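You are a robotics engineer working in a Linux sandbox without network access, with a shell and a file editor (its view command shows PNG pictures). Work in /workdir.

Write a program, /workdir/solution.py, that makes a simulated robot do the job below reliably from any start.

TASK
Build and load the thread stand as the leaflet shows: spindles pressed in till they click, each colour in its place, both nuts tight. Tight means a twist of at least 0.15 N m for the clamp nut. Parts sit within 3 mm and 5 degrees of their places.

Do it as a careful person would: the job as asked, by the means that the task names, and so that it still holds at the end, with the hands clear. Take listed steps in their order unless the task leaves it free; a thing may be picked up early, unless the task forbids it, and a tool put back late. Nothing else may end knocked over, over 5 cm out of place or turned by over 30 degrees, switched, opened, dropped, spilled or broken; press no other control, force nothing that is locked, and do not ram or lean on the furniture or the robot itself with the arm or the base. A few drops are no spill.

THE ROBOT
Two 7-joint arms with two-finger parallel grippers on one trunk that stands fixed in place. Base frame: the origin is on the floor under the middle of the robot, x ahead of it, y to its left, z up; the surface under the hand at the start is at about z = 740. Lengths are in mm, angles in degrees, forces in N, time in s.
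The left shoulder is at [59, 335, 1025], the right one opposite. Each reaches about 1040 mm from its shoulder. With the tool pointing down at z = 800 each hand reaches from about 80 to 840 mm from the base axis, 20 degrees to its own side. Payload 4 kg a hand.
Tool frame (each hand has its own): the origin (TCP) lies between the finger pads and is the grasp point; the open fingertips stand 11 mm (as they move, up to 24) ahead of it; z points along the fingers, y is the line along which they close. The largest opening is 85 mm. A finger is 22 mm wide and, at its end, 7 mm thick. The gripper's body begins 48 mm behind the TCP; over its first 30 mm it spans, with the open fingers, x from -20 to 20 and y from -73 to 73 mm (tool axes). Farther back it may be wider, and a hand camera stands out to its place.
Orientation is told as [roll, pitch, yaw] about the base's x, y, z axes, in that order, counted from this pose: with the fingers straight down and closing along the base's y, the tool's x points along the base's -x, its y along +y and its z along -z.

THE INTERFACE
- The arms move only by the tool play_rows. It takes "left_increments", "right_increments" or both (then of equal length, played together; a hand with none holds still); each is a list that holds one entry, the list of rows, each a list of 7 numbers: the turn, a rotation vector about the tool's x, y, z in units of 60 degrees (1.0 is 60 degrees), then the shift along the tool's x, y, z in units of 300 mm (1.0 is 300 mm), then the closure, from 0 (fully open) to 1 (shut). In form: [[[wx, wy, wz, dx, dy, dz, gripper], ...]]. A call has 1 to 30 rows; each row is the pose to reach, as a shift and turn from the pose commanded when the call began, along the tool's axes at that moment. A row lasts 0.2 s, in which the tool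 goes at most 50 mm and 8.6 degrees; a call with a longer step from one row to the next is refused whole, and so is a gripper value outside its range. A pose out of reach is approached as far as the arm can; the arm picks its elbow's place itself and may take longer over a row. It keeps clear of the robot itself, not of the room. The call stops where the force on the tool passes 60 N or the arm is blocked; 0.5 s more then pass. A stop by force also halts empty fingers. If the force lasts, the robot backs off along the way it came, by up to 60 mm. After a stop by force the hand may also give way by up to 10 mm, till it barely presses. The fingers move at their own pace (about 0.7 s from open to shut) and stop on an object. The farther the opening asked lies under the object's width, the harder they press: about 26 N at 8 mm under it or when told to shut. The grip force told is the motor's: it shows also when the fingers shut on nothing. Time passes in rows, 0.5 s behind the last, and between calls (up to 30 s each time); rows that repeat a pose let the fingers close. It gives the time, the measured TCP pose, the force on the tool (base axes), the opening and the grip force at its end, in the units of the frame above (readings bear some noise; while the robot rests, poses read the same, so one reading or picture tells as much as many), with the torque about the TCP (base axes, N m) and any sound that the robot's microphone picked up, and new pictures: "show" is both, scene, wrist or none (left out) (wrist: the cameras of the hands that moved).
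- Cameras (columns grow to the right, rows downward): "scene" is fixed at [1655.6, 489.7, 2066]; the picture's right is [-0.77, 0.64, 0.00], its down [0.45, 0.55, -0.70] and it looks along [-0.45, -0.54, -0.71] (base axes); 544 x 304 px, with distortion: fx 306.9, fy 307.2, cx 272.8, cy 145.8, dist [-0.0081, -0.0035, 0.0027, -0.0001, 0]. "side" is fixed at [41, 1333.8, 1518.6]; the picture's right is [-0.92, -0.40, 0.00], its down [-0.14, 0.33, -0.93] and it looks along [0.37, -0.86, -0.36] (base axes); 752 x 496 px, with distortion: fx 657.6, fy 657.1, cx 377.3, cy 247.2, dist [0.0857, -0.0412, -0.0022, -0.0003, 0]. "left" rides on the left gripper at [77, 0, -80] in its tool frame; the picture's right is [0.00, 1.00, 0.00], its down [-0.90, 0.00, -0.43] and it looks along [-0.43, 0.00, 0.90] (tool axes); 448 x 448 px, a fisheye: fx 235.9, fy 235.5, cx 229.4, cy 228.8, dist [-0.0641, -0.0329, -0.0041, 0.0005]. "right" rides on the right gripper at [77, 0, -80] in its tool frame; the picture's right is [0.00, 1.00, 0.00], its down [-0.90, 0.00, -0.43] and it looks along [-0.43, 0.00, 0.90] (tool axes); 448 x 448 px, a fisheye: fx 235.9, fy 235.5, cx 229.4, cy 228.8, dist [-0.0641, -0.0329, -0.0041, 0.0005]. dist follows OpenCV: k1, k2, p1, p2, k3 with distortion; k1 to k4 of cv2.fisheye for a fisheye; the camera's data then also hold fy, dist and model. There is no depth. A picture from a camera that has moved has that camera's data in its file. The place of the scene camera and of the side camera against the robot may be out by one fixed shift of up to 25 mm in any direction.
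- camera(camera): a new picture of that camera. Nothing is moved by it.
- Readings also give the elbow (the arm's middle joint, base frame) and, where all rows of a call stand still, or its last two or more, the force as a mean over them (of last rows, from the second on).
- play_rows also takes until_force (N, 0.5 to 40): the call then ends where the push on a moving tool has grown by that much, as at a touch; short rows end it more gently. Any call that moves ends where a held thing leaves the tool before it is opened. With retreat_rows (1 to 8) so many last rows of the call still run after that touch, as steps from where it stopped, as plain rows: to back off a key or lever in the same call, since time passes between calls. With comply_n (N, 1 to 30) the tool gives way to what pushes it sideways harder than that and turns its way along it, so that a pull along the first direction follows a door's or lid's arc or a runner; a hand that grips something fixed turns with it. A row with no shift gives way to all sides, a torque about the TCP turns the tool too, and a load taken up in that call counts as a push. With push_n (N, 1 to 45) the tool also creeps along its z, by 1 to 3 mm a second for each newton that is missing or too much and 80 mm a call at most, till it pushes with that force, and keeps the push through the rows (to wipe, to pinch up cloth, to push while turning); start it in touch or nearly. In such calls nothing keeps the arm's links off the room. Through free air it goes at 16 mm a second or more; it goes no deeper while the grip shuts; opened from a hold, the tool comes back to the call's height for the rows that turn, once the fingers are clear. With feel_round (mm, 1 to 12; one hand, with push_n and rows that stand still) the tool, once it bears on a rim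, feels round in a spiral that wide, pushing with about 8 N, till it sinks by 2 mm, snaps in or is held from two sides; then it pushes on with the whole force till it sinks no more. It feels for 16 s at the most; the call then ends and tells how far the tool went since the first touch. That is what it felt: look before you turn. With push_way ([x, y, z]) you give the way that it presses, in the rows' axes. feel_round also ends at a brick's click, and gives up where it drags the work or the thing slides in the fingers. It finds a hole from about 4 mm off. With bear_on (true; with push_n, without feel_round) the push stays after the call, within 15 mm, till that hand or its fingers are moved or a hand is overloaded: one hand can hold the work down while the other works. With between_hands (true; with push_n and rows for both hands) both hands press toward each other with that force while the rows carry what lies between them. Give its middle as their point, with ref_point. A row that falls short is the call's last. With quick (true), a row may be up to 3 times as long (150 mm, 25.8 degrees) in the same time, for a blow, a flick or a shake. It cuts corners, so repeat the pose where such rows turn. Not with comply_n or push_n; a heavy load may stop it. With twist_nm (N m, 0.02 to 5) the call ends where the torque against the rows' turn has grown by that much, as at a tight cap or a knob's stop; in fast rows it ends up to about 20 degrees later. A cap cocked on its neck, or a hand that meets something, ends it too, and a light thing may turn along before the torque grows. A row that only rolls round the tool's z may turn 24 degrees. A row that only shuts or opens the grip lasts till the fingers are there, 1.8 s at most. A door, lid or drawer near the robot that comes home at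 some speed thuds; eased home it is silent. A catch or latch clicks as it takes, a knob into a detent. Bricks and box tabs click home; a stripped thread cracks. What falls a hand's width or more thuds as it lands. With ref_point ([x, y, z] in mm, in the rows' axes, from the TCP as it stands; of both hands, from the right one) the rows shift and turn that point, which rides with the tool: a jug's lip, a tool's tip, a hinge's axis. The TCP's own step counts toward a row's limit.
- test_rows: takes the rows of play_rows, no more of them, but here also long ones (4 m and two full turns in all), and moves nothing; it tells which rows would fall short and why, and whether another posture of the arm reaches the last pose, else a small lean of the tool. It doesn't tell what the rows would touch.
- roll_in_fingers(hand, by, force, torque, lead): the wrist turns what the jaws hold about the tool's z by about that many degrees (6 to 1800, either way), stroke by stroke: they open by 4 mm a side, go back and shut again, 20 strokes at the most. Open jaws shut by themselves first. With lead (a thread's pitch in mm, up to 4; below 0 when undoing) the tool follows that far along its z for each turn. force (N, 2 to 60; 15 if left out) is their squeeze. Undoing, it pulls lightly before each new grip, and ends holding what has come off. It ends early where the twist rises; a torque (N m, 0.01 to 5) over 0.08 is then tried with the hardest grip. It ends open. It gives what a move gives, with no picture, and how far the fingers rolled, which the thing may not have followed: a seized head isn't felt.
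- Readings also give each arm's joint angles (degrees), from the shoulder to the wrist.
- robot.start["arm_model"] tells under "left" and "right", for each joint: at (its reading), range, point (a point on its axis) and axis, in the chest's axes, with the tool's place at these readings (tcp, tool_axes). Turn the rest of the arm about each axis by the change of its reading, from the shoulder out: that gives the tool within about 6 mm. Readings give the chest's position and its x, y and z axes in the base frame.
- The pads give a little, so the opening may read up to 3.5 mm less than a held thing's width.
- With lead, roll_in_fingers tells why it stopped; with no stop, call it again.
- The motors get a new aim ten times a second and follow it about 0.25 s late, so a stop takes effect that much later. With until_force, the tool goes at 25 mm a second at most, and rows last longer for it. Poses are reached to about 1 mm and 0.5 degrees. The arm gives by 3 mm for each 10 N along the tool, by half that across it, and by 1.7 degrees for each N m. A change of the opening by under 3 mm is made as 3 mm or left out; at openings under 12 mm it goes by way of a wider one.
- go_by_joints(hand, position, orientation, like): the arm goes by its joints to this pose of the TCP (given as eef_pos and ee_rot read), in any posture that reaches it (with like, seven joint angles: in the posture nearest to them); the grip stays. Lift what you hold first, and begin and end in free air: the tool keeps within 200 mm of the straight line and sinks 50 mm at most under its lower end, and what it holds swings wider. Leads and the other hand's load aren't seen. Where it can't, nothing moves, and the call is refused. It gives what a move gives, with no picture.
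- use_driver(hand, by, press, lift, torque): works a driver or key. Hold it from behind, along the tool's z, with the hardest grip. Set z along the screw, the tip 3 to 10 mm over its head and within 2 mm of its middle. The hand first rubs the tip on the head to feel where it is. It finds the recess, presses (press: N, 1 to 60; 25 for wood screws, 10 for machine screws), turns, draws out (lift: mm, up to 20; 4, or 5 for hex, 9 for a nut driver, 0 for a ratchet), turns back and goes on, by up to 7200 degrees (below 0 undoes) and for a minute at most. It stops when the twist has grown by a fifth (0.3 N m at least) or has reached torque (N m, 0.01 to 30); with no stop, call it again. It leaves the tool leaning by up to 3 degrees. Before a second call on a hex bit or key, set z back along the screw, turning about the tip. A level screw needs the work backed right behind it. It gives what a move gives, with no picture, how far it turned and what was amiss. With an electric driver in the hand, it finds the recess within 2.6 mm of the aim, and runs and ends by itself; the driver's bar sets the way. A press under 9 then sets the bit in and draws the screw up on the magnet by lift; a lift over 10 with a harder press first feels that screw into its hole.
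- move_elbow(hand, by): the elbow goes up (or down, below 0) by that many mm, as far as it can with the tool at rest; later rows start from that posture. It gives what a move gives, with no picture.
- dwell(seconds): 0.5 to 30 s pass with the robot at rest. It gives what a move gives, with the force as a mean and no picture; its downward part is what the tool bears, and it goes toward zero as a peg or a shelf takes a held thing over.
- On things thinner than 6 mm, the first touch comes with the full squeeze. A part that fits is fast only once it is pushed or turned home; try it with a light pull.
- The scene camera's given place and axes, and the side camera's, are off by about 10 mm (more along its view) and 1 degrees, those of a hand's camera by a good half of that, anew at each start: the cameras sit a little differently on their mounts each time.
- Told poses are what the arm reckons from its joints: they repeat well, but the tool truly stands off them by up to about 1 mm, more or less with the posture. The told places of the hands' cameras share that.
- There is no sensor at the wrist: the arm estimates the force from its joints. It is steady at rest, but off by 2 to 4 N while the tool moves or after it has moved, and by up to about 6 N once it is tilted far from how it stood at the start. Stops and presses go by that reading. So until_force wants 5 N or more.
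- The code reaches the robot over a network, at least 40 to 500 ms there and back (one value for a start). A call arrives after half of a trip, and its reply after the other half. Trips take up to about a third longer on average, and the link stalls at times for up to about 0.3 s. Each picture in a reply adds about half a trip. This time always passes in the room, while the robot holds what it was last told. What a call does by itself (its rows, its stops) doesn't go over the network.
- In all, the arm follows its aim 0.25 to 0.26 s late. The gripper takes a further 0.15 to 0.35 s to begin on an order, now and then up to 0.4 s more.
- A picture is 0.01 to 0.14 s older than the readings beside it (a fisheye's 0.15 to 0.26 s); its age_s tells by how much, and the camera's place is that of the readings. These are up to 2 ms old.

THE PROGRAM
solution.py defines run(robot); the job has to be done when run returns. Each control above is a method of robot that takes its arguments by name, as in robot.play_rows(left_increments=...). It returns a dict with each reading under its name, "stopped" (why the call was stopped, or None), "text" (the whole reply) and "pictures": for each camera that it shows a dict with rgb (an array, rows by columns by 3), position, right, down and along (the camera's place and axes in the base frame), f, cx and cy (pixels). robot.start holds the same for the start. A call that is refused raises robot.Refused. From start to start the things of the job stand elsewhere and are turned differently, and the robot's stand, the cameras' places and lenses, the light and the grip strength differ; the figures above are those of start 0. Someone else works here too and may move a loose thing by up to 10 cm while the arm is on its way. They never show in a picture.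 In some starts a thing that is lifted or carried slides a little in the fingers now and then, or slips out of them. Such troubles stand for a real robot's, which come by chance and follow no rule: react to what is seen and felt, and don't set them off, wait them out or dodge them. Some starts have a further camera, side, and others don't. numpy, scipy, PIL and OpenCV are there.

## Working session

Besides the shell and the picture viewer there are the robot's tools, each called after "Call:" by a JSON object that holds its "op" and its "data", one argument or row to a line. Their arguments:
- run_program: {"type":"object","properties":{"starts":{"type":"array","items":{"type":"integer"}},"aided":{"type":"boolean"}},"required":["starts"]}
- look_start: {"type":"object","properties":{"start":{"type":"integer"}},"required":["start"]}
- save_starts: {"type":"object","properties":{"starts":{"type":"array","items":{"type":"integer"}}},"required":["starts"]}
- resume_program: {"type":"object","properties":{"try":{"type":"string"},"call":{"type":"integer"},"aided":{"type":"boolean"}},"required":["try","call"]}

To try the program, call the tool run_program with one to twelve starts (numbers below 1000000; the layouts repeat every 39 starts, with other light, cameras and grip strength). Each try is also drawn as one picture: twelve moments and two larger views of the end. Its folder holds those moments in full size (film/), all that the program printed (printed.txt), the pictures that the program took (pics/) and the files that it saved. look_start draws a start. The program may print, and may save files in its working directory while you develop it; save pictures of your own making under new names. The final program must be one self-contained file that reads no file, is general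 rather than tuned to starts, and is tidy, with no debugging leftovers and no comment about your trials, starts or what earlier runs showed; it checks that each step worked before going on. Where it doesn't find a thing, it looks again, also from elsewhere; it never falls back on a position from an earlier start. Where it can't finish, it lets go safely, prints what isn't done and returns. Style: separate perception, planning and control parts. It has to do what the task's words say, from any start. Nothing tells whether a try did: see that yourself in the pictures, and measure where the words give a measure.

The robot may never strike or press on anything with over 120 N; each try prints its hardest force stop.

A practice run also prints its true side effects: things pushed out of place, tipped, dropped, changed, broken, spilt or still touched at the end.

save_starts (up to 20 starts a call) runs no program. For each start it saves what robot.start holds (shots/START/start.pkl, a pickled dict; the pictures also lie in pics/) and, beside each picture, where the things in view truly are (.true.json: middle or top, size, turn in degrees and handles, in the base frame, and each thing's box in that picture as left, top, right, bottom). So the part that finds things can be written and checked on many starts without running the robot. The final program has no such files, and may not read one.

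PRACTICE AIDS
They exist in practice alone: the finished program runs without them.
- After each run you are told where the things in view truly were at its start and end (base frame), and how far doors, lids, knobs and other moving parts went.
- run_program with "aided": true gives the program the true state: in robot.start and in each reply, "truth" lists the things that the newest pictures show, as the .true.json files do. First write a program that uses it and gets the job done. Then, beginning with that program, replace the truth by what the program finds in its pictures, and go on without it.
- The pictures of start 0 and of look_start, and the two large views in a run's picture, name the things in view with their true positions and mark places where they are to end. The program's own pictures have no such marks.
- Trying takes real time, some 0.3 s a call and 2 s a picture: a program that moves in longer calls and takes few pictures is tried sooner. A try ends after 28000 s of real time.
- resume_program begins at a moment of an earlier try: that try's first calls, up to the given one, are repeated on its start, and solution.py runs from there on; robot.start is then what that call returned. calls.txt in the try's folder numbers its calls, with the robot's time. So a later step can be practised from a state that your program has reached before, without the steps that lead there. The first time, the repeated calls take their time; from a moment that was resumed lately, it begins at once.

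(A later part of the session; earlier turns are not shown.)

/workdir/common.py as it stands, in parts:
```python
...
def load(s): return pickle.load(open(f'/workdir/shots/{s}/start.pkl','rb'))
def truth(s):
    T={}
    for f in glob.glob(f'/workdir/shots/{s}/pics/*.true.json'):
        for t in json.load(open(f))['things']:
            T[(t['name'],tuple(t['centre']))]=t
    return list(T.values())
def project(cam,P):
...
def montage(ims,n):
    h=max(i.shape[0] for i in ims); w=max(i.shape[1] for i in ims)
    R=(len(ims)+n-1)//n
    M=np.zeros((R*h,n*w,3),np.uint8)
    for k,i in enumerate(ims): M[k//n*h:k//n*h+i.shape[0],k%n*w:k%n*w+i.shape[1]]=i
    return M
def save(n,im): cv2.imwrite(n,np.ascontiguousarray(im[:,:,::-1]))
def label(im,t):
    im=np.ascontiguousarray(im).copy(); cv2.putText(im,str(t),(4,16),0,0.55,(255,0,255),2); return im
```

View /workdir/v/m0.png

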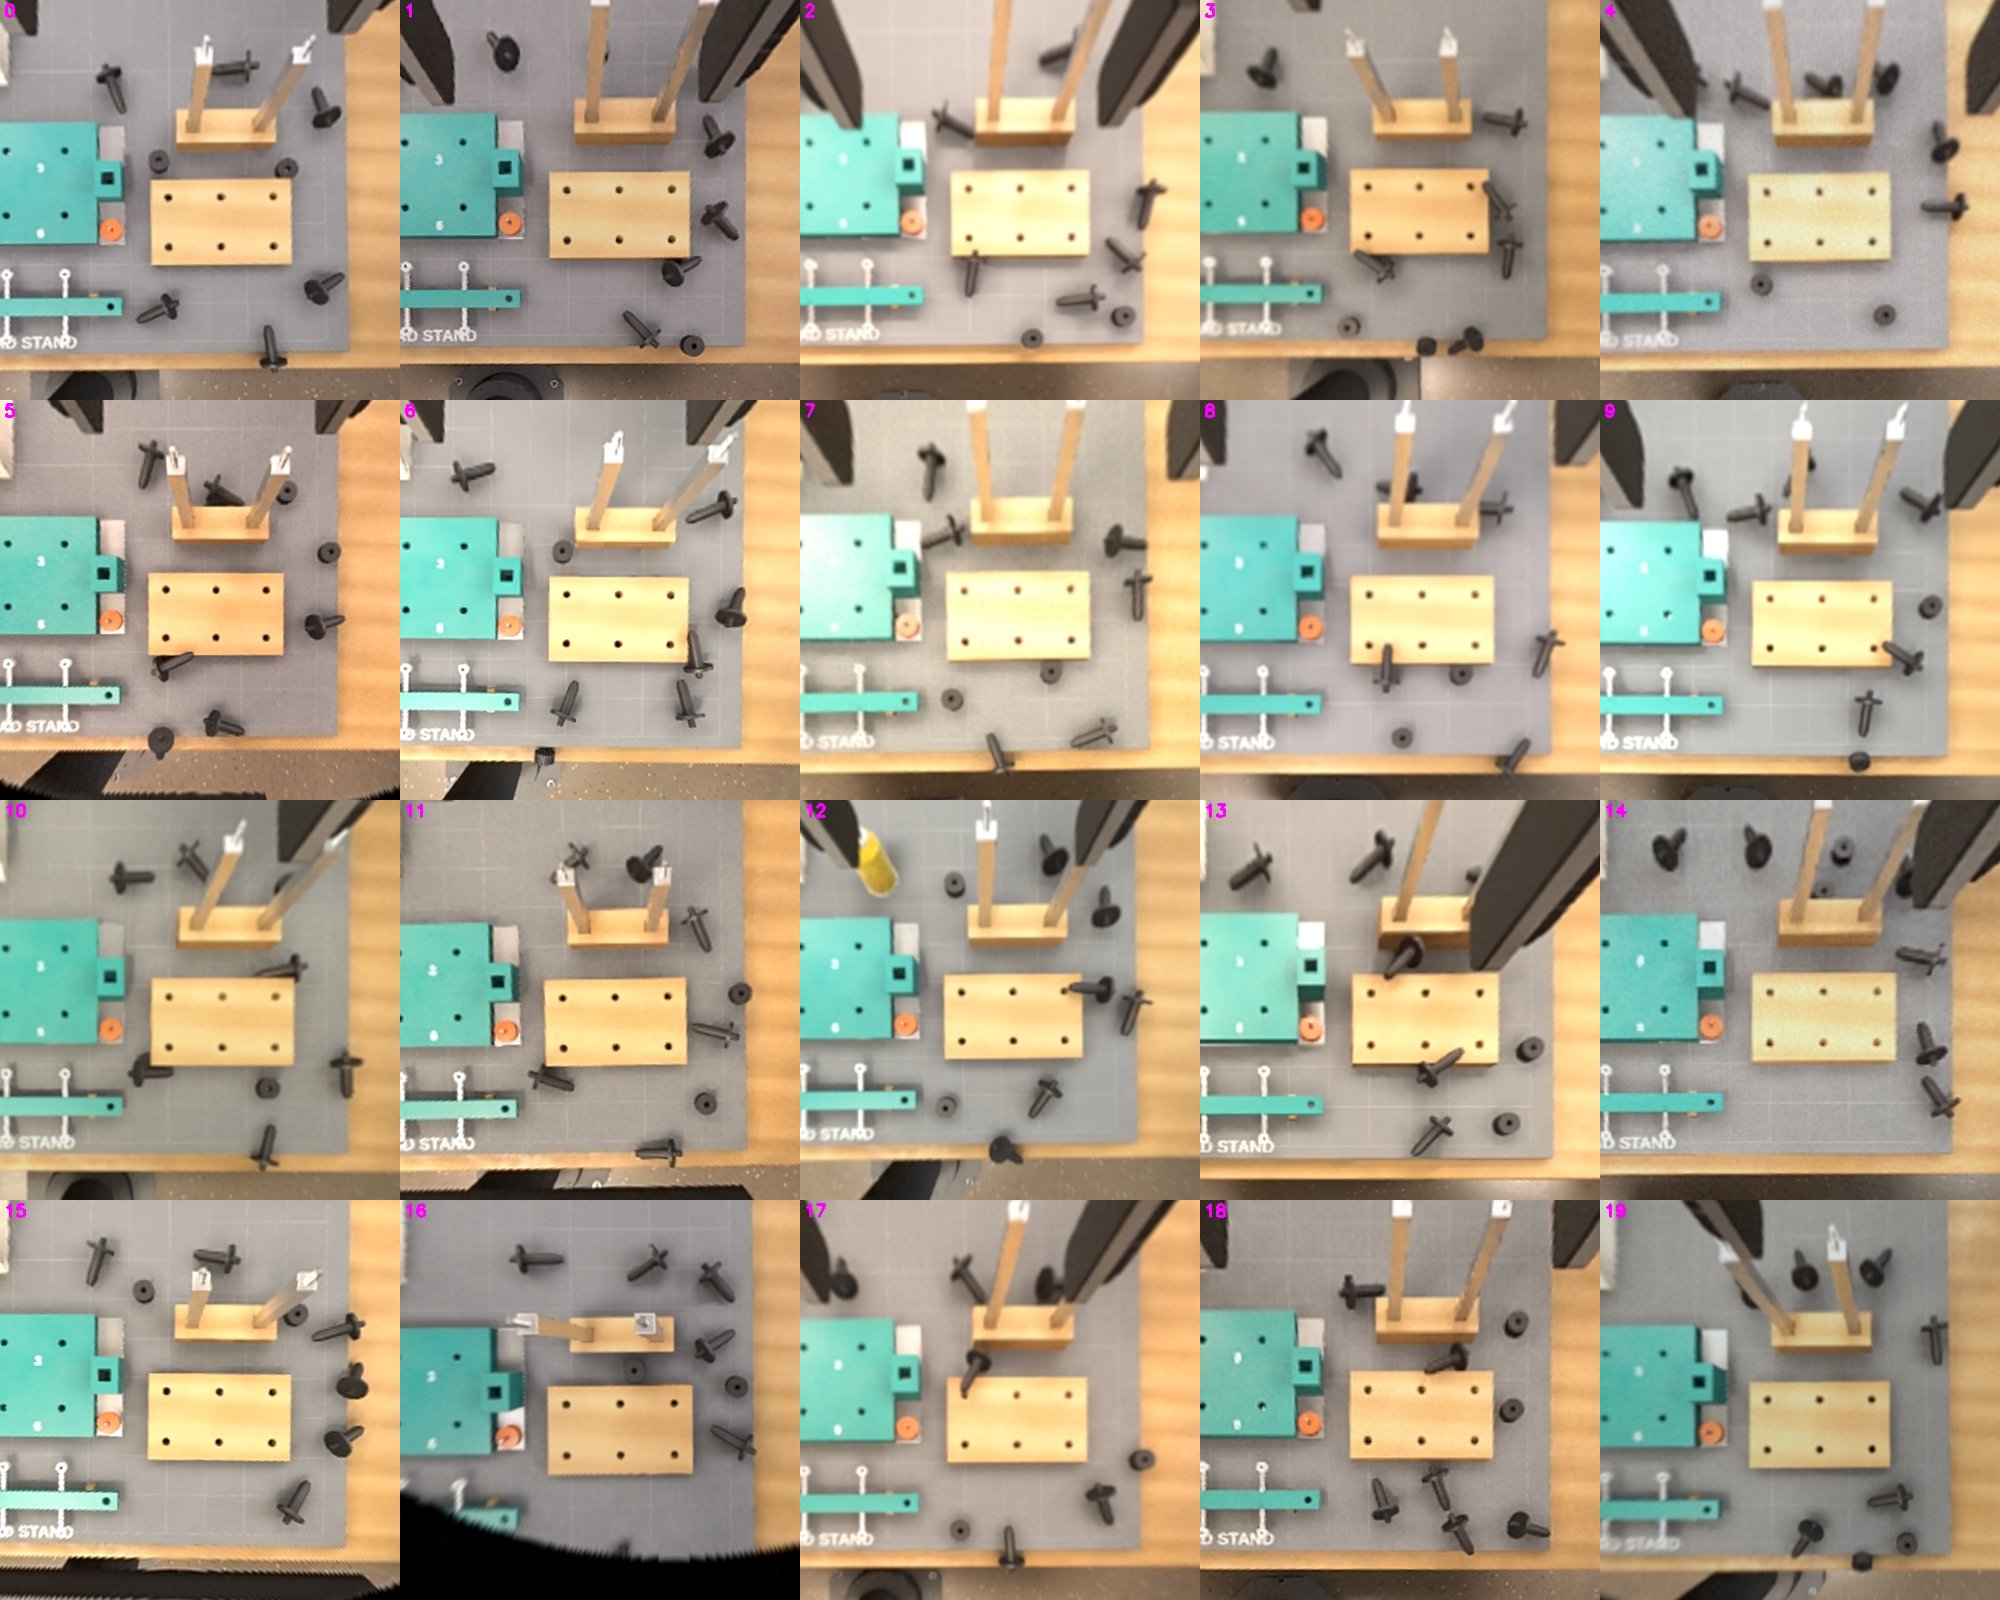

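View /workdir/v/m1.png

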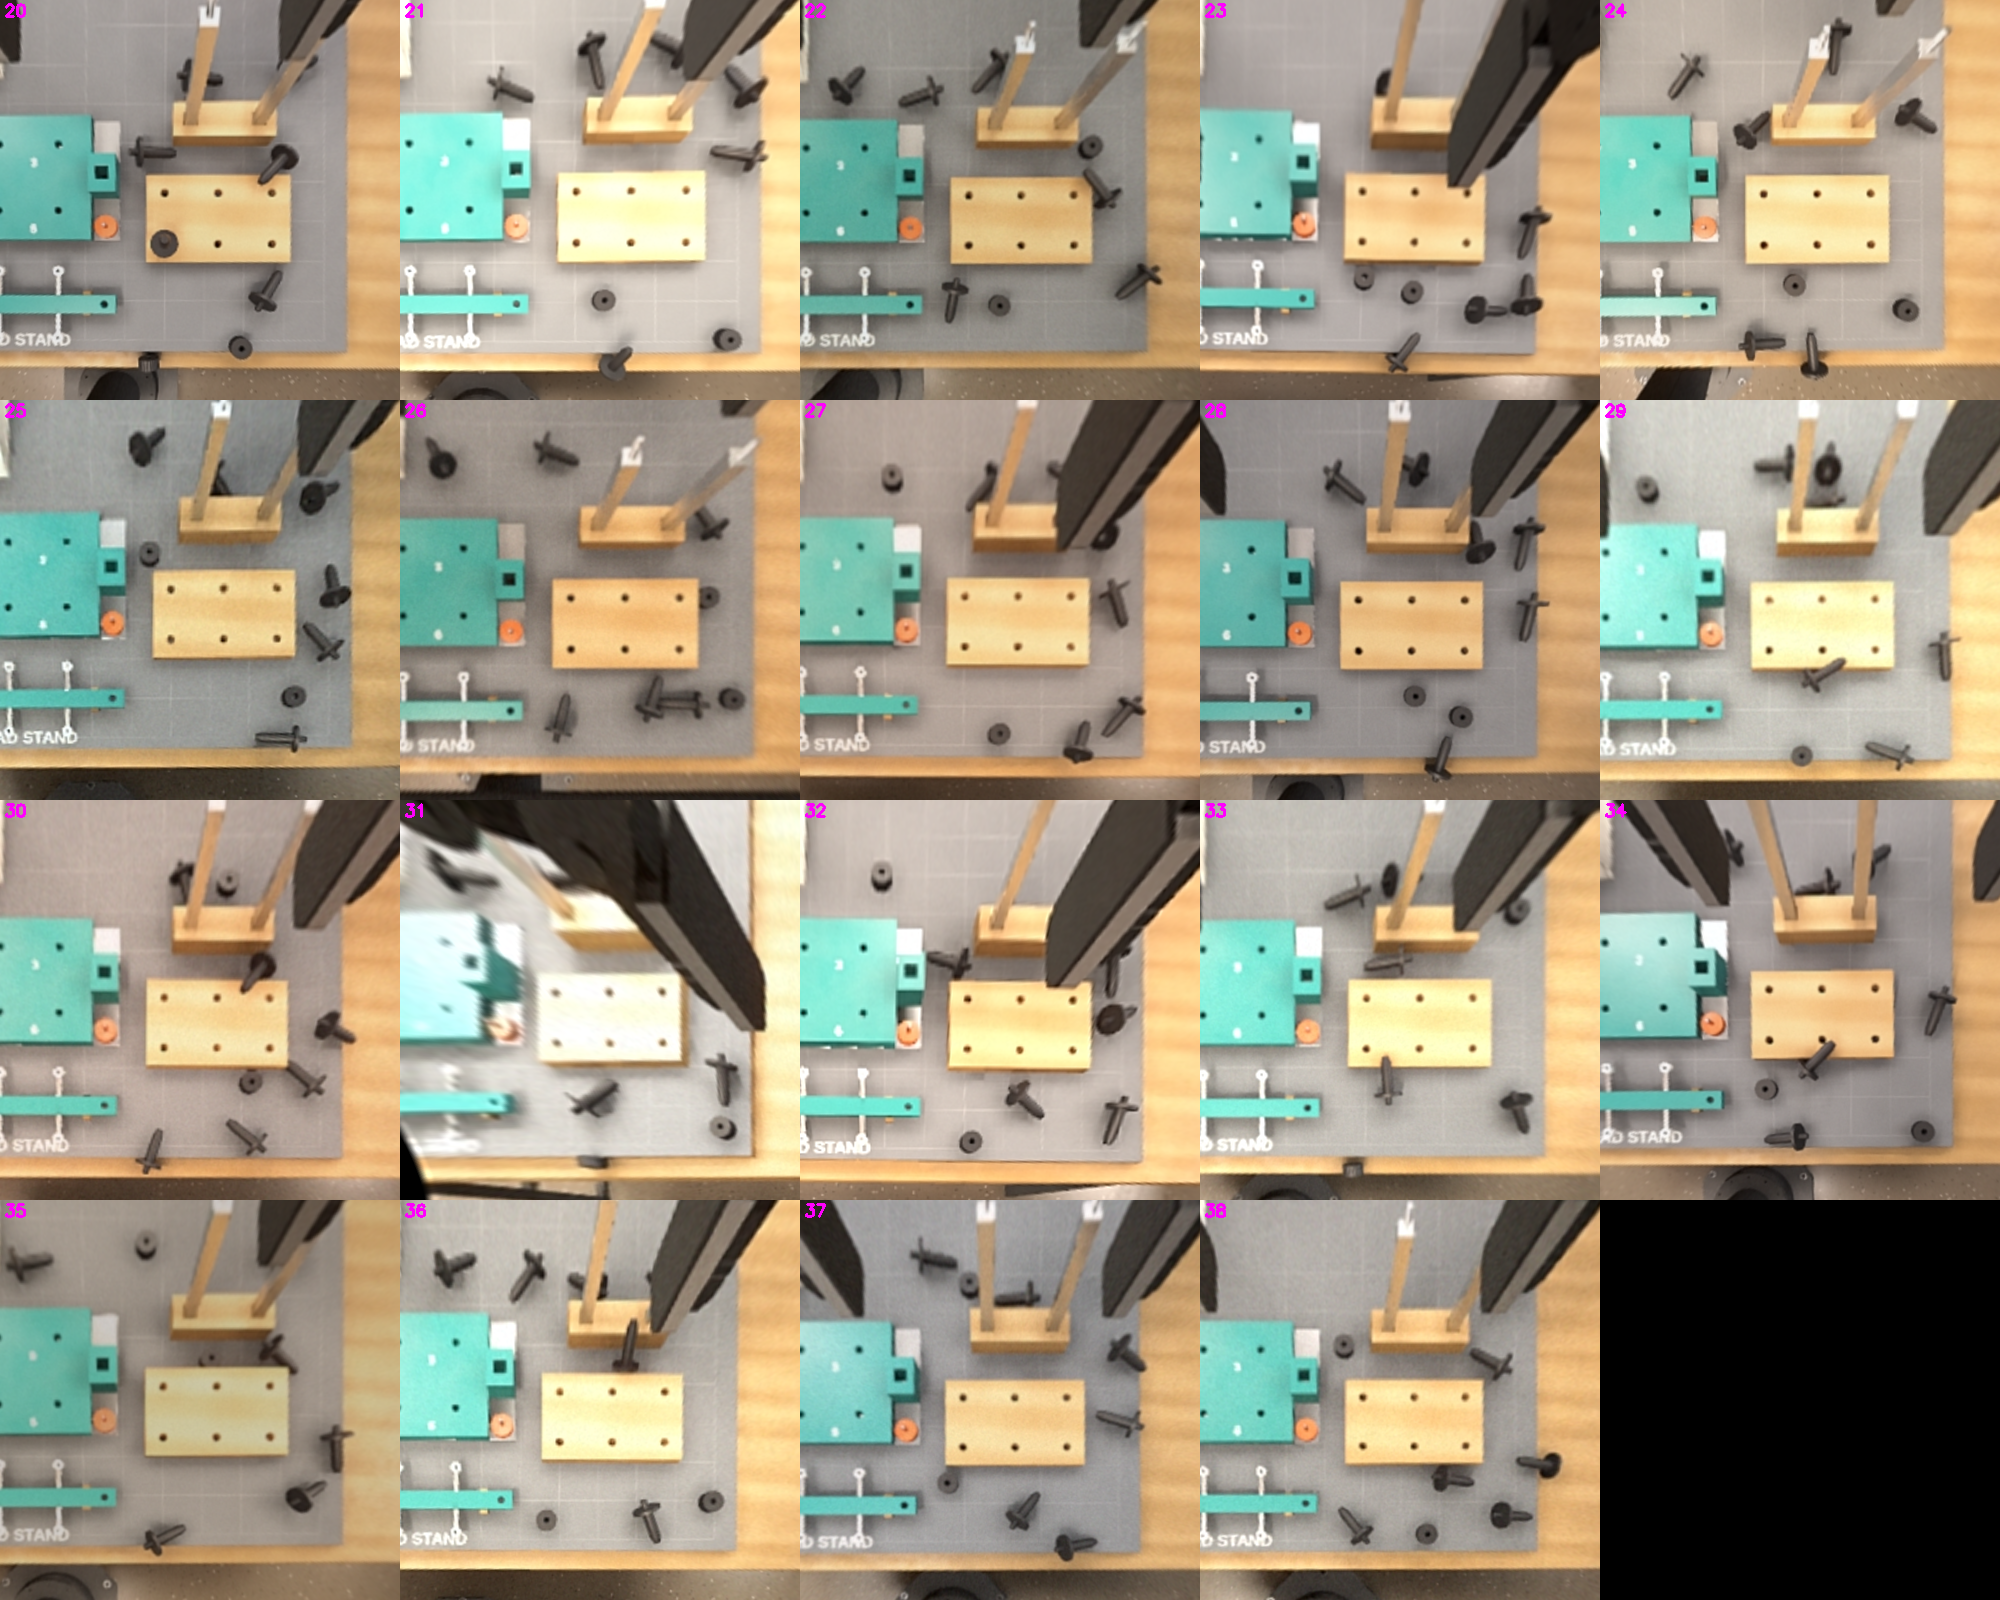

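```bash
cd /workdir; mkdir -p src; cat > src/xlib.py <<'E'
import numpy as np, pickle, cv2
from scipy.spatial.transform import Rotation as Rot
R0=np.diag([-1.,1,-1])
def rpy(r,p,y): return Rot.from_euler('xyz',[r,p,y],degrees=True).as_matrix()@R0
def torpy(R): return Rot.from_matrix(R@R0).as_euler('xyz',degrees=True)
class X:
    def __init__(s,robot):
        s.r=robot; s.last=robot.start; s.g={'left':0,'right':0}; s.n=0
        s.cmd={h:s.pose(h) for h in s.g}
    def pose(s,h): return np.array(s.last[h+'_eef_pos']),rpy(*s.last[h+'_ee_rot'])
    def sync(s,h): s.cmd[h]=s.pose(h)
    def rep(s,h,tag=''):
        o=s.last
        print(tag,'t',o['time'],h,o[h+'_eef_pos'],o[h+'_ee_rot'],'F',o[h+'_wrist_force'],'T',o[h+'_torque'],'gap',o[h+'_finger_gap'],o[h+'_grasp_force'],'q',o[h+'_joint angles'],'stop',o['stopped'])
        extra=[l for l in o['text'].split('\n') if not l.startswith(('left_','right_','time','chest'))]
        if extra: print('    >>',extra)
    def move(s,h,p=None,R=None,g=None,step=45,ang=8,nmin=1,hold=0,**kw):
        p0,Ra=s.cmd[h]
        p=p0 if p is None else np.array(p,float); R=Ra if R is None else R
        if g is not None: s.g[h]=g
        rv=Rot.from_matrix(Ra.T@R).as_rotvec()
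        n=int(max(nmin,np.ceil(np.linalg.norm(p-p0)/step),np.ceil(np.degrees(np.linalg.norm(rv))/ang)))
        P=[(p0+(p-p0)*i/n,Ra@Rot.from_rotvec(rv*i/n).as_matrix()) for i in range(1,n+1)]
        P+= [P[-1]]*hold
        while P:
            pc,Rc=s.cmd[h]; Q,P=P[:30],P[30:]
            rows=[list(map(float,np.r_[np.degrees(Rot.from_matrix(Rc.T@r).as_rotvec())/60,Rc.T@(q-pc)/300,s.g[h]])) for q,r in Q]
            s.last=s.r.play_rows(**{h+'_increments':[rows]},**kw)
            s.cmd[h]=Q[-1]
            if s.last['stopped'] or 'push_n' in kw: s.sync(h); break
        s.rep(h,'move'); print('    err',np.round(s.pose(h)[0]-p,1))
        return s.last
    def grip(s,h,gap):
        return s.move(h,g=float(np.clip(1-gap/85,0,1)))
    def joints(s,h,p,R,**kw):
        s.last=s.r.go_by_joints(hand=h,position=list(map(float,p)),orientation=list(map(float,torpy(R))),**kw); s.sync(h); s.rep(h,'joints')
    def shot(s,cam,name=None):
        o=s.r.camera(camera=cam); s.last=o
        pic=o['pictures'][cam]; s.n+=1
        pickle.dump({'pic':pic,'o':{k:v for k,v in o.items() if k!='pictures'}},open((name or 'shot%03d'%s.n)+'.pkl','wb'))
        return pic
E
cat > src/e1.py <<'E'
def run(robot):
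    x=X(robot)
    print([k for k in dir(robot) if not k.startswith('_')])
    x.move('right',[450,-400,1100])
    # leaflet
    for i,(p,r) in enumerate([([560,130,1010],(0,-20,0)),([640,230,985],(0,-20,0)),([640,130,985],(0,-20,0)),([640,30,985],(0,-20,0))]):
        pass
    x.move('left',[450,400,1100])
    x.move('right',[480,0,1100])
    for i,(p,r) in enumerate([([560,130,1000],(0,-15,0)),([610,230,980],(0,-15,0)),([610,130,980],(0,-15,0)),([610,20,980],(0,-15,0)),([590,40,900],(0,-15,0)),([590,200,900],(0,-15,0))]):
        x.move('right',p,rpy(*r)); x.shot('right','leaf%d'%i)
    x.move('right',[520,0,1000],rpy(0,0,0))
    for i,p in enumerate([[500,-65,900],[470,-170,850],[400,-65,880]]):
        x.move('right',p); x.shot('right','base%d'%i)
E
cat src/xlib.py src/e1.py > solution.py
```

```text
(no output)
```

Call:
{"op": "run_program", "data": {
  "starts": [0],
  "aided": true
}}

```text
start 0: the program ran to its end; ended at 23 s after 22 calls; force stops 0; side effects: none; picture: runs/003_start0/film.png
truly, at the start (base frame, mm): red mini cone middle [403.0, 362.0, 786.0], turned -179.0 degrees; yellow mini cone middle [591.0, 358.0, 786.0], turned 175.0 degrees; blue mini cone middle [491.0, 198.0, 786.0], turned 175.0 degrees; green mini cone middle [473.0, 259.0, 786.0], turned 80.0 degrees; white mini cone middle [333.0, 278.0, 786.0], turned -94.0 degrees; purple mini cone middle [492.0, 126.0, 786.0], turned -38.0 degrees; square post middle [570.0, -295.0, 836.0], turned -90.0 degrees; square post middle [570.0, -375.0, 836.0], turned -90.0 degrees; thread guide bar middle [352.0, -65.0, 766.0], turned -90.0 degrees; spare bobbin middle [308.0, 127.0, 758.0], turned 171.0 degrees; cone spindle middle [649.0, -348.0, 764.0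], turned 177.0 degrees; cone spindle middle [345.0, -250.0, 764.0], turned -154.0 degrees; cone spindle middle [599.0, -458.0, 764.0], turned 101.0 degrees; cone spindle middle [624.0, -197.0, 764.0], turned -68.0 degrees; cone spindle middle [375.0, -459.0, 764.0], turned 28.0 degrees; cone spindle middle [296.0, -393.0, 758.0], turned 98.0 degrees
truly, at the end (base frame, mm): red mini cone middle [403.0, 362.0, 786.0], turned -179.0 degrees; yellow mini cone middle [591.0, 358.0, 786.0], turned 175.0 degrees; blue mini cone middle [491.0, 198.0, 786.0], turned 175.0 degrees; green mini cone middle [473.0, 259.0, 786.0], turned 80.0 degrees; white mini cone middle [333.0, 278.0, 786.0], turned -94.0 degrees; purple mini cone middle [492.0, 126.0, 786.0], turned -38.0 degrees; square post middle [570.0, -295.0, 836.0], turned -90.0 degrees; square post middle [570.0, -375.0, 836.0], turned -90.0 degrees; thread guide bar middle [352.0, -65.0, 766.0], turned -90.0 degrees; spare bobbin middle [308.0, 127.0, 758.0], turned 171.0 degrees; cone spindle middle [649.0, -348.0, 764.0], turned 177.0 degrees; cone spindle middle [345.0, -250.0, 764.0], turned -154.0 degrees; cone spindle middle [599.0, -458.0, 764.0], turned 101.0 degrees; cone spindle middle [624.0, -197.0, 764.0], turned -68.0 degrees; cone spindle middle [375.0, -459.0, 764.0], turned 28.0 degrees; cone spindle middle [296.0, -393.0, 758.0], turned 98.0 degrees
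1 q [49.1, 69.5, -44.7, 1.1, 56.2, 99.6, 133.1] stop None
    >> ['right hand out of reach, approached as far as the arm can: row 2 (row 2: joint 4 at its end (1 is at the shoulder); short by 7.0 mm and 0.0 degrees)', "right joints allow a turn about the tool's z of: [300.0, -40.0]"]
    err [-19.9 -39.9   8. ]
move t 12.8 right [590.4, 91.3, 986.2] [0.0, -15.1, -0.1] F [0.3, 0.2, -2.1] T [0.08, -0.11, -0.03] gap 85.3 0.1 q [26.1, 54.0, -51.7, 48.4, 52.8, 83.8, 117.3] stop None
    >> ["right joints allow a turn about the tool's z of: [310.0, -60.0]"]
    err [-19.6 -38.7   6.2]
move t 14.2 right [589.9, -19.6, 986.3] [0.2, -15.3, -0.1] F [-0.4, 0.2, -0.6] T [-0.08, -0.03, -0.06] gap 85.3 0.1 q [8.6, 46.0, -56.0, 69.1, 50.5, 75.2, 117.4] stop None
    >> ["right joints allow a turn about the tool's z of: [350.0, -60.0]"]
    err [-20.1 -39.6   6.3]
move t 16.0 right [571.0, -0.2, 906.4] [0.1, -15.1, -0.1] F [-0.3, 0.5, -0.6] T [-0.03, 0.03, 0.05] gap 85.3 0.0 q [11.3, 49.5, -52.1, 77.8, 54.4, 65.7, 108.6] stop None
    >> ["right joints allow a turn about the tool's z of: [360.0, -70.0]"]
    err [-19.  -40.2   6.4]
move t 17.5 right [570.0, 160.1, 906.9] [-0.2, -15.0, -0.1] F [0.3, 0.0, -1.3] T [-0.04, -0.14, 0.09] gap 85.3 0.1 q [34.4, 61.9, -48.4, 44.9, 55.5, 79.8, 111.7] stop None
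    >> ["right joints allow a turn about the tool's z of: [310.0, -60.0]"]
    err [-20.  -39.9   6.9]
move t 19.5 right [500.3, -40.1, 1007.0] [0.3, -0.1, -0.1] F [0.4, 1.2, -0.8] T [0.03, 0.11, -0.22] gap 85.3 0.1 q [4.4, 44.0, -61.5, 69.7, 37.7, 86.2, 119.8] stop None
    >> ["right joints allow a turn about the tool's z of: [330.0, -70.0]"]
    err [-19.7 -40.1   7. ]
move t 20.8 right [480.5, -104.8, 905.8] [0.2, 0.0, 0.0] F [-0.3, 0.7, -0.4] T [0.0, 0.06, 0.04] gap 85.3 0.0 q [-6.5, 45.5, -61.4, 91.3, 42.1, 68.9, 116.4] stop None
    >> ["right joints allow a turn about the tool's z of: [360.0, -80.0]"]
    err [-19.5 -39.8   5.8]
move t 22.0 right [450.4, -210.2, 855.6] [0.3, -0.1, 0.0] F [0.9, 0.2, -2.1] T [0.08, 0.23, -0.03] gap 85.3 0.1 q [-22.0, 43.7, -61.2, 108.6, 46.2, 56.5, 119.6] stop None
    >> ["right joints allow a turn about the tool's z of: [360.0, -70.0]"]
    err [-19.6 -40.2   5.6]
move t 23.2 right [380.6, -105.1, 885.6] [0.0, -0.2, 0.0] F [0.7, -0.2, -0.8] T [0.16, -0.03, -0.1] gap 85.3 0.1 q [-6.1, 38.4, -62.6, 109.4, 40.8, 58.0, 104.9] stop None
    >> ["right joints allow a turn about the tool's z of: [360.0, -100.0]"]
    err [-19.4 -40.1   5.6]
```

```bash
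cd /workdir; ls runs/003_start0 runs/003_start0/*/; head -12 runs/003_start0/printed.txt; cat runs/003_start0/calls.txt | head -8; python3 -c "
from common import *
import os
D='runs/003_start0/'
f=lambda n: pickle.load(open(glob.glob(D+'**/'+n+'.pkl',recursive=True)[0],'rb'))
ims=[cv2.resize(f('leaf%d'%i)['pic']['rgb'][::-1,::-1],None,fx=1.5,fy=1.5,interpolation=cv2.INTER_CUBIC) for i in range(6)]
save('v/a.png',montage(ims,3))
print(f('leaf0')['o'].keys())
"
```

```text
runs/003_start0:
base0.pkl
base1.pkl
base2.pkl
calls.txt
film
film.png
leaf0.pkl
leaf1.pkl
leaf2.pkl
leaf3.pkl
leaf4.pkl
leaf5.pkl
pics
printed.txt
solution.py

runs/003_start0/film/:
00_0s.png
01_0s.png
02_6s.png
03_6s.png
04_6s.png
05_13s.png
06_13s.png
07_19s.png
08_19s.png
09_19s.png
10_23s.png
11_23s.png

runs/003_start0/pics/:
000_left.json
000_left.png
000_right.json
000_right.png
000_scene.json
000_scene.png
000_side.json
000_side.png
006_right.json
006_right.png
008_right.json
008_right.png
011_right.json
011_right.png
013_right.json
013_right.png
015_right.json
015_right.png
017_right.json
017_right.png
021_right.json
021_right.png
023_right.json
023_right.png
025_right.json
025_right.png
['Refused', 'start']
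move t 1.3 right [449.9, -400.2, 1099.3] [0.2, -0.2, 0.3] F [-1.1, 0.7, -0.6] T [0.09, -0.13, -0.01] gap 85.3 0.0 q [-59.6, 30.6, -82.6, 82.4, 30.2, 92.5, 160.1] stop None
    >> ["right joints allow a turn about the tool's z of: [360.0, -40.0]"]
    err [-0.1 -0.2 -0.7]
move t 3.8 left [450.1, 398.9, 1100.4] [-0.1, 0.0, 0.0] F [-1.0, 1.6, 0.1] T [-0.25, -0.34, -0.25] gap 85.3 0.0 q [-48.9, 18.4, -54.3, 82.3, 14.8, 86.8, 175.3] stop None
    >> ["left joints allow a turn about the tool's z of: [40.0, -360.0]"]
    err [ 0.1 -1.1  0.4]
move t 6.3 right [480.0, 0.8, 1100.0] [0.0, 0.0, 0.3] F [-0.6, 0.6, -0.7] T [0.0, -0.29, -0.12] gap 85.3 0.0 q [14.8, 42.1, -61.8, 52.0, 37.2, 102.0, 120.3] stop None
    >> ["right joints allow a turn about the tool's z of: [320.0, -60.0]"]
    err [0.  0.8 0. ]
move t 8.6 right [560.4, 129.0, 1000.9] [0.1, -15.2, -0.1] F [-0.5, 0.2, -0.9] T [-0.01, -0.16, 0.2] gap 85.3 0.2 q [32.2, 54.1, -50.5, 44.0, 52.4, 87.1, 115.4] stop None
    >> ["right joints allow a turn about the tool's z of: [310.0, -60.0]"]
1 1.3 s play_rows
2 3.8 s play_rows
3 6.3 s play_rows
4 8.6 s play_rows
5 8.7 s camera
6 10.4 s play_rows
7 10.5 s camera
8 12.8 s play_rows
dict_keys(['stopped', 'text', 'taken', 'truth'])
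```

View /workdir/v/a.png

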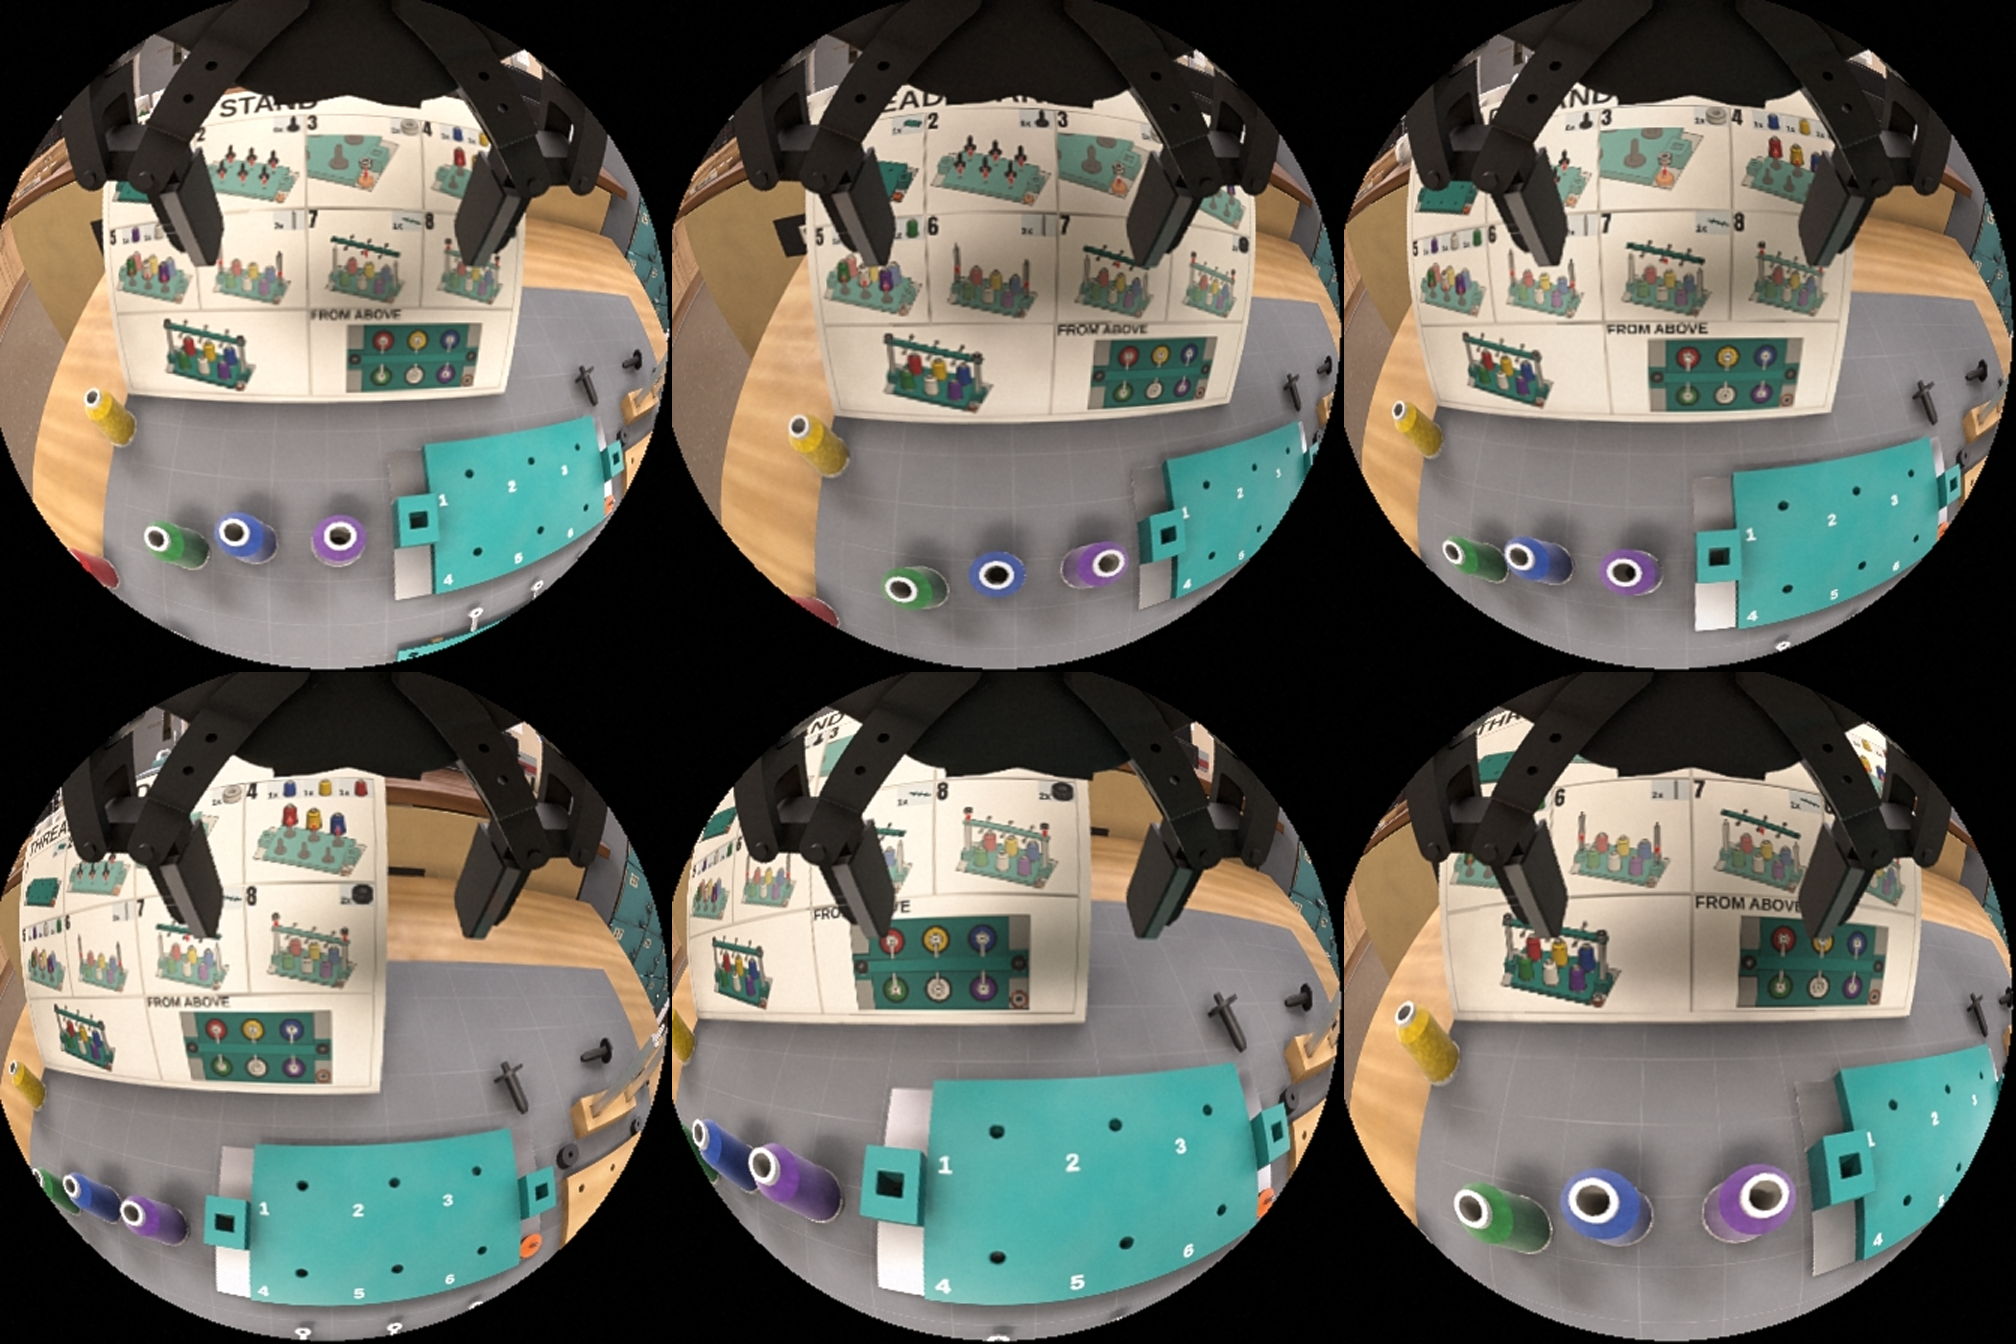

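```bash
cd /workdir; cat > /tmp/a.py <<'E'
import sys; sys.path.insert(0,'/workdir')
from common import *
ims=[]
for s in range(39):
    d=load(s); b=[t for t in truth(s) if 'bar' in t['name']][0]['centre']
    ox,oy=b[0]-352,b[1]+65
    cam=d['pictures']['side']
    u,v=np.meshgrid(np.arange(360,-90,-1.8),np.arange(330,-30,-1.8))
    P=np.stack([ox+640+v*0.62,oy+u,752+v*0.78],-1)
    uv=project(cam,P).astype(np.float32)
    ims.append(label(cv2.remap(cam['rgb'],uv[...,0],uv[...,1],cv2.INTER_CUBIC),s))
save('v/m0.png',montage(ims,8))
for s in range(39):
    T=truth(s); b=[t for t in T if 'bar' in t['name']][0]['centre']
    ox,oy=b[0]-352,b[1]+65
    f=lambda t:(int(t['centre'][0]-ox),int(t['centre'][1]-oy),int(t['centre'][2]),t['tilt'])
    print(s,(int(ox),int(oy)),'bob',[f(t) for t in T if 'bob' in t['name']],'cones odd',[(t['name'][:3],f(t)) for t in T if 'mini' in t['name'] and (t['tilt']>0 or t['centre'][2]!=786 or t['centre'][1]-oy<80)],'sp odd',[f(t) for t in T if 'spindle' in t['name'] and (t['tilt']!=106 or t['centre'][2]!=764)], len(T))
E
python3 /tmp/a.py
```

```text
0 (0, 0) bob [(308, 127, 758, 0)] cones odd [] sp odd [(296, -393, 758, 90)] 16
1 (50, 0) bob [(572, 157, 758, 0)] cones odd [('red', (405, 433, 759, 94))] sp odd [] 16
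2 (100, 0) bob [(583, 139, 758, 0)] cones odd [('whi', (570, 421, 759, 94))] sp odd [] 16
3 (0, 0) bob [(480, 360, 758, 0)] cones odd [] sp odd [(388, -275, 770, 86), (467, -428, 771, 84), (286, -387, 759, 121)] 16
4 (100, 100) bob [(568, 163, 758, 0)] cones odd [] sp odd [(470, -488, 758, 90)] 16
5 (0, -50) bob [(537, 374, 751, 44)] cones odd [('whi', (400, 415, 759, 94))] sp odd [(393, -274, 770, 84), (280, -257, 758, 124)] 16
6 (0, 50) bob [(378, 124, 758, 0)] cones odd [('red', (476, 418, 759, 94)), ('pur', (365, 424, 759, 94))] sp odd [(413, -424, 770, 85)] 16
7 (100, 50) bob [(396, 169, 758, 0)] cones odd [] sp odd [(285, -302, 758, 86)] 16
8 (50, 150) bob [(379, 341, 758, 0)] cones odd [] sp odd [(395, -286, 771, 81), (285, -446, 758, 86)] 16
9 (50, 100) bob [(478, 147, 758, 0)] cones odd [] sp odd [(414, -429, 771, 83)] 16
10 (0, 100) bob [(475, 206, 758, 0)] cones odd [] sp odd [(300, -388, 758, 90)] 16
11 (-50, 50) bob [(580, 221, 758, 0)] cones odd [] sp odd [] 16
12 (0, 50) bob [(397, 378, 750, 90)] cones odd [('yel', (639, -160, 786, 0))] sp odd [(488, -428, 771, 82), (279, -322, 759, 121)] 16
13 (50, 150) bob [(461, 375, 751, 39)] cones odd [] sp odd [(397, -345, 771, 82), (522, -301, 771, 83)] 16
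14 (100, 100) bob [(366, 201, 758, 0)] cones odd [('red', (441, 419, 759, 94))] sp odd [] 16
15 (-50, 100) bob [(463, 197, 758, 0)] cones odd [] sp odd [(504, -499, 759, 121), (431, -487, 762, 111)] 16
16 (-50, 0) bob [(278, -76, 746, 0)] cones odd [('gre', (481, 414, 759, 94))] sp odd [(287, -318, 758, 86)] 16
17 (50, 0) bob [(274, 219, 750, 90)] cones odd [] sp odd [(293, -323, 759, 83), (514, -274, 772, 80)] 16
18 (50, -50) bob [(371, 145, 758, 0)] cones odd [] sp odd [(518, -360, 771, 84)] 16
19 (0, -50) bob [(319, 260, 758, 0)] cones odd [('gre', (480, 427, 759, 94)), ('pur', (353, 430, 759, 94))] sp odd [] 16
20 (50, 100) bob [(339, 137, 758, 0)] cones odd [('gre', (522, 421, 759, 94))] sp odd [(425, -265, 784, 0), (517, -397, 771, 82)] 16
21 (100, 50) bob [(443, 196, 758, 0)] cones odd [] sp odd [(283, -314, 765, 39)] 16
22 (0, -50) bob [(520, 319, 758, 0)] cones odd [('whi', (527, 435, 759, 94))] sp odd [(494, -424, 771, 82)] 16
23 (150, -50) bob [(357, 213, 758, 0)] cones odd [('whi', (421, 414, 759, 94))] sp odd [(289, -321, 758, 85)] 16
24 (0, 50) bob [(349, 332, 758, 0)] cones odd [] sp odd [(286, -326, 758, 85)] 16
25 (50, 50) bob [(279, 66, 746, 0)] cones odd [('blu', (529, 410, 759, 94))] sp odd [] 16
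26 (-50, 150) bob [(306, 159, 758, 0)] cones odd [('red', (458, 408, 759, 94))] sp odd [] 16
27 (100, 50) bob [(491, 268, 758, 0)] cones odd [('blu', (493, 412, 759, 94))] sp odd [] 16
28 (50, 50) bob [(398, 335, 758, 0)] cones odd [] sp odd [(290, -369, 758, 85)] 16
29 (100, 150) bob [(315, 259, 758, 0)] cones odd [] sp odd [(395, -330, 771, 84)] 16
30 (100, 100) bob [(365, 338, 758, 0)] cones odd [] sp odd [(297, -251, 758, 90), (448, -480, 764, 107), (513, -376, 772, 81)] 16
31 (100, 0) bob [(549, 192, 758, 0)] cones odd [('blu', (384, 428, 759, 94))] sp odd [] 16
32 (150, 50) bob [(361, 169, 758, 0)] cones odd [('red', (431, 418, 759, 94))] sp odd [] 16
33 (100, 50) bob [(410, 230, 758, 0)] cones odd [('whi', (547, 422, 759, 94))] sp odd [(385, -289, 770, 84)] 16
34 (50, 0) bob [(447, 345, 758, 0)] cones odd [] sp odd [(399, -323, 772, 81)] 16
35 (50, -50) bob [(497, 171, 758, 0)] cones odd [] sp odd [] 16
36 (100, -50) bob [(356, 208, 758, 0)] cones odd [] sp odd [(531, -346, 777, 39)] 16
37 (100, 150) bob [(391, 137, 758, 0)] cones odd [] sp odd [] 16
38 (50, 150) bob [(376, 338, 758, 0)] cones odd [] sp odd [(403, -492, 759, 83)] 16
```

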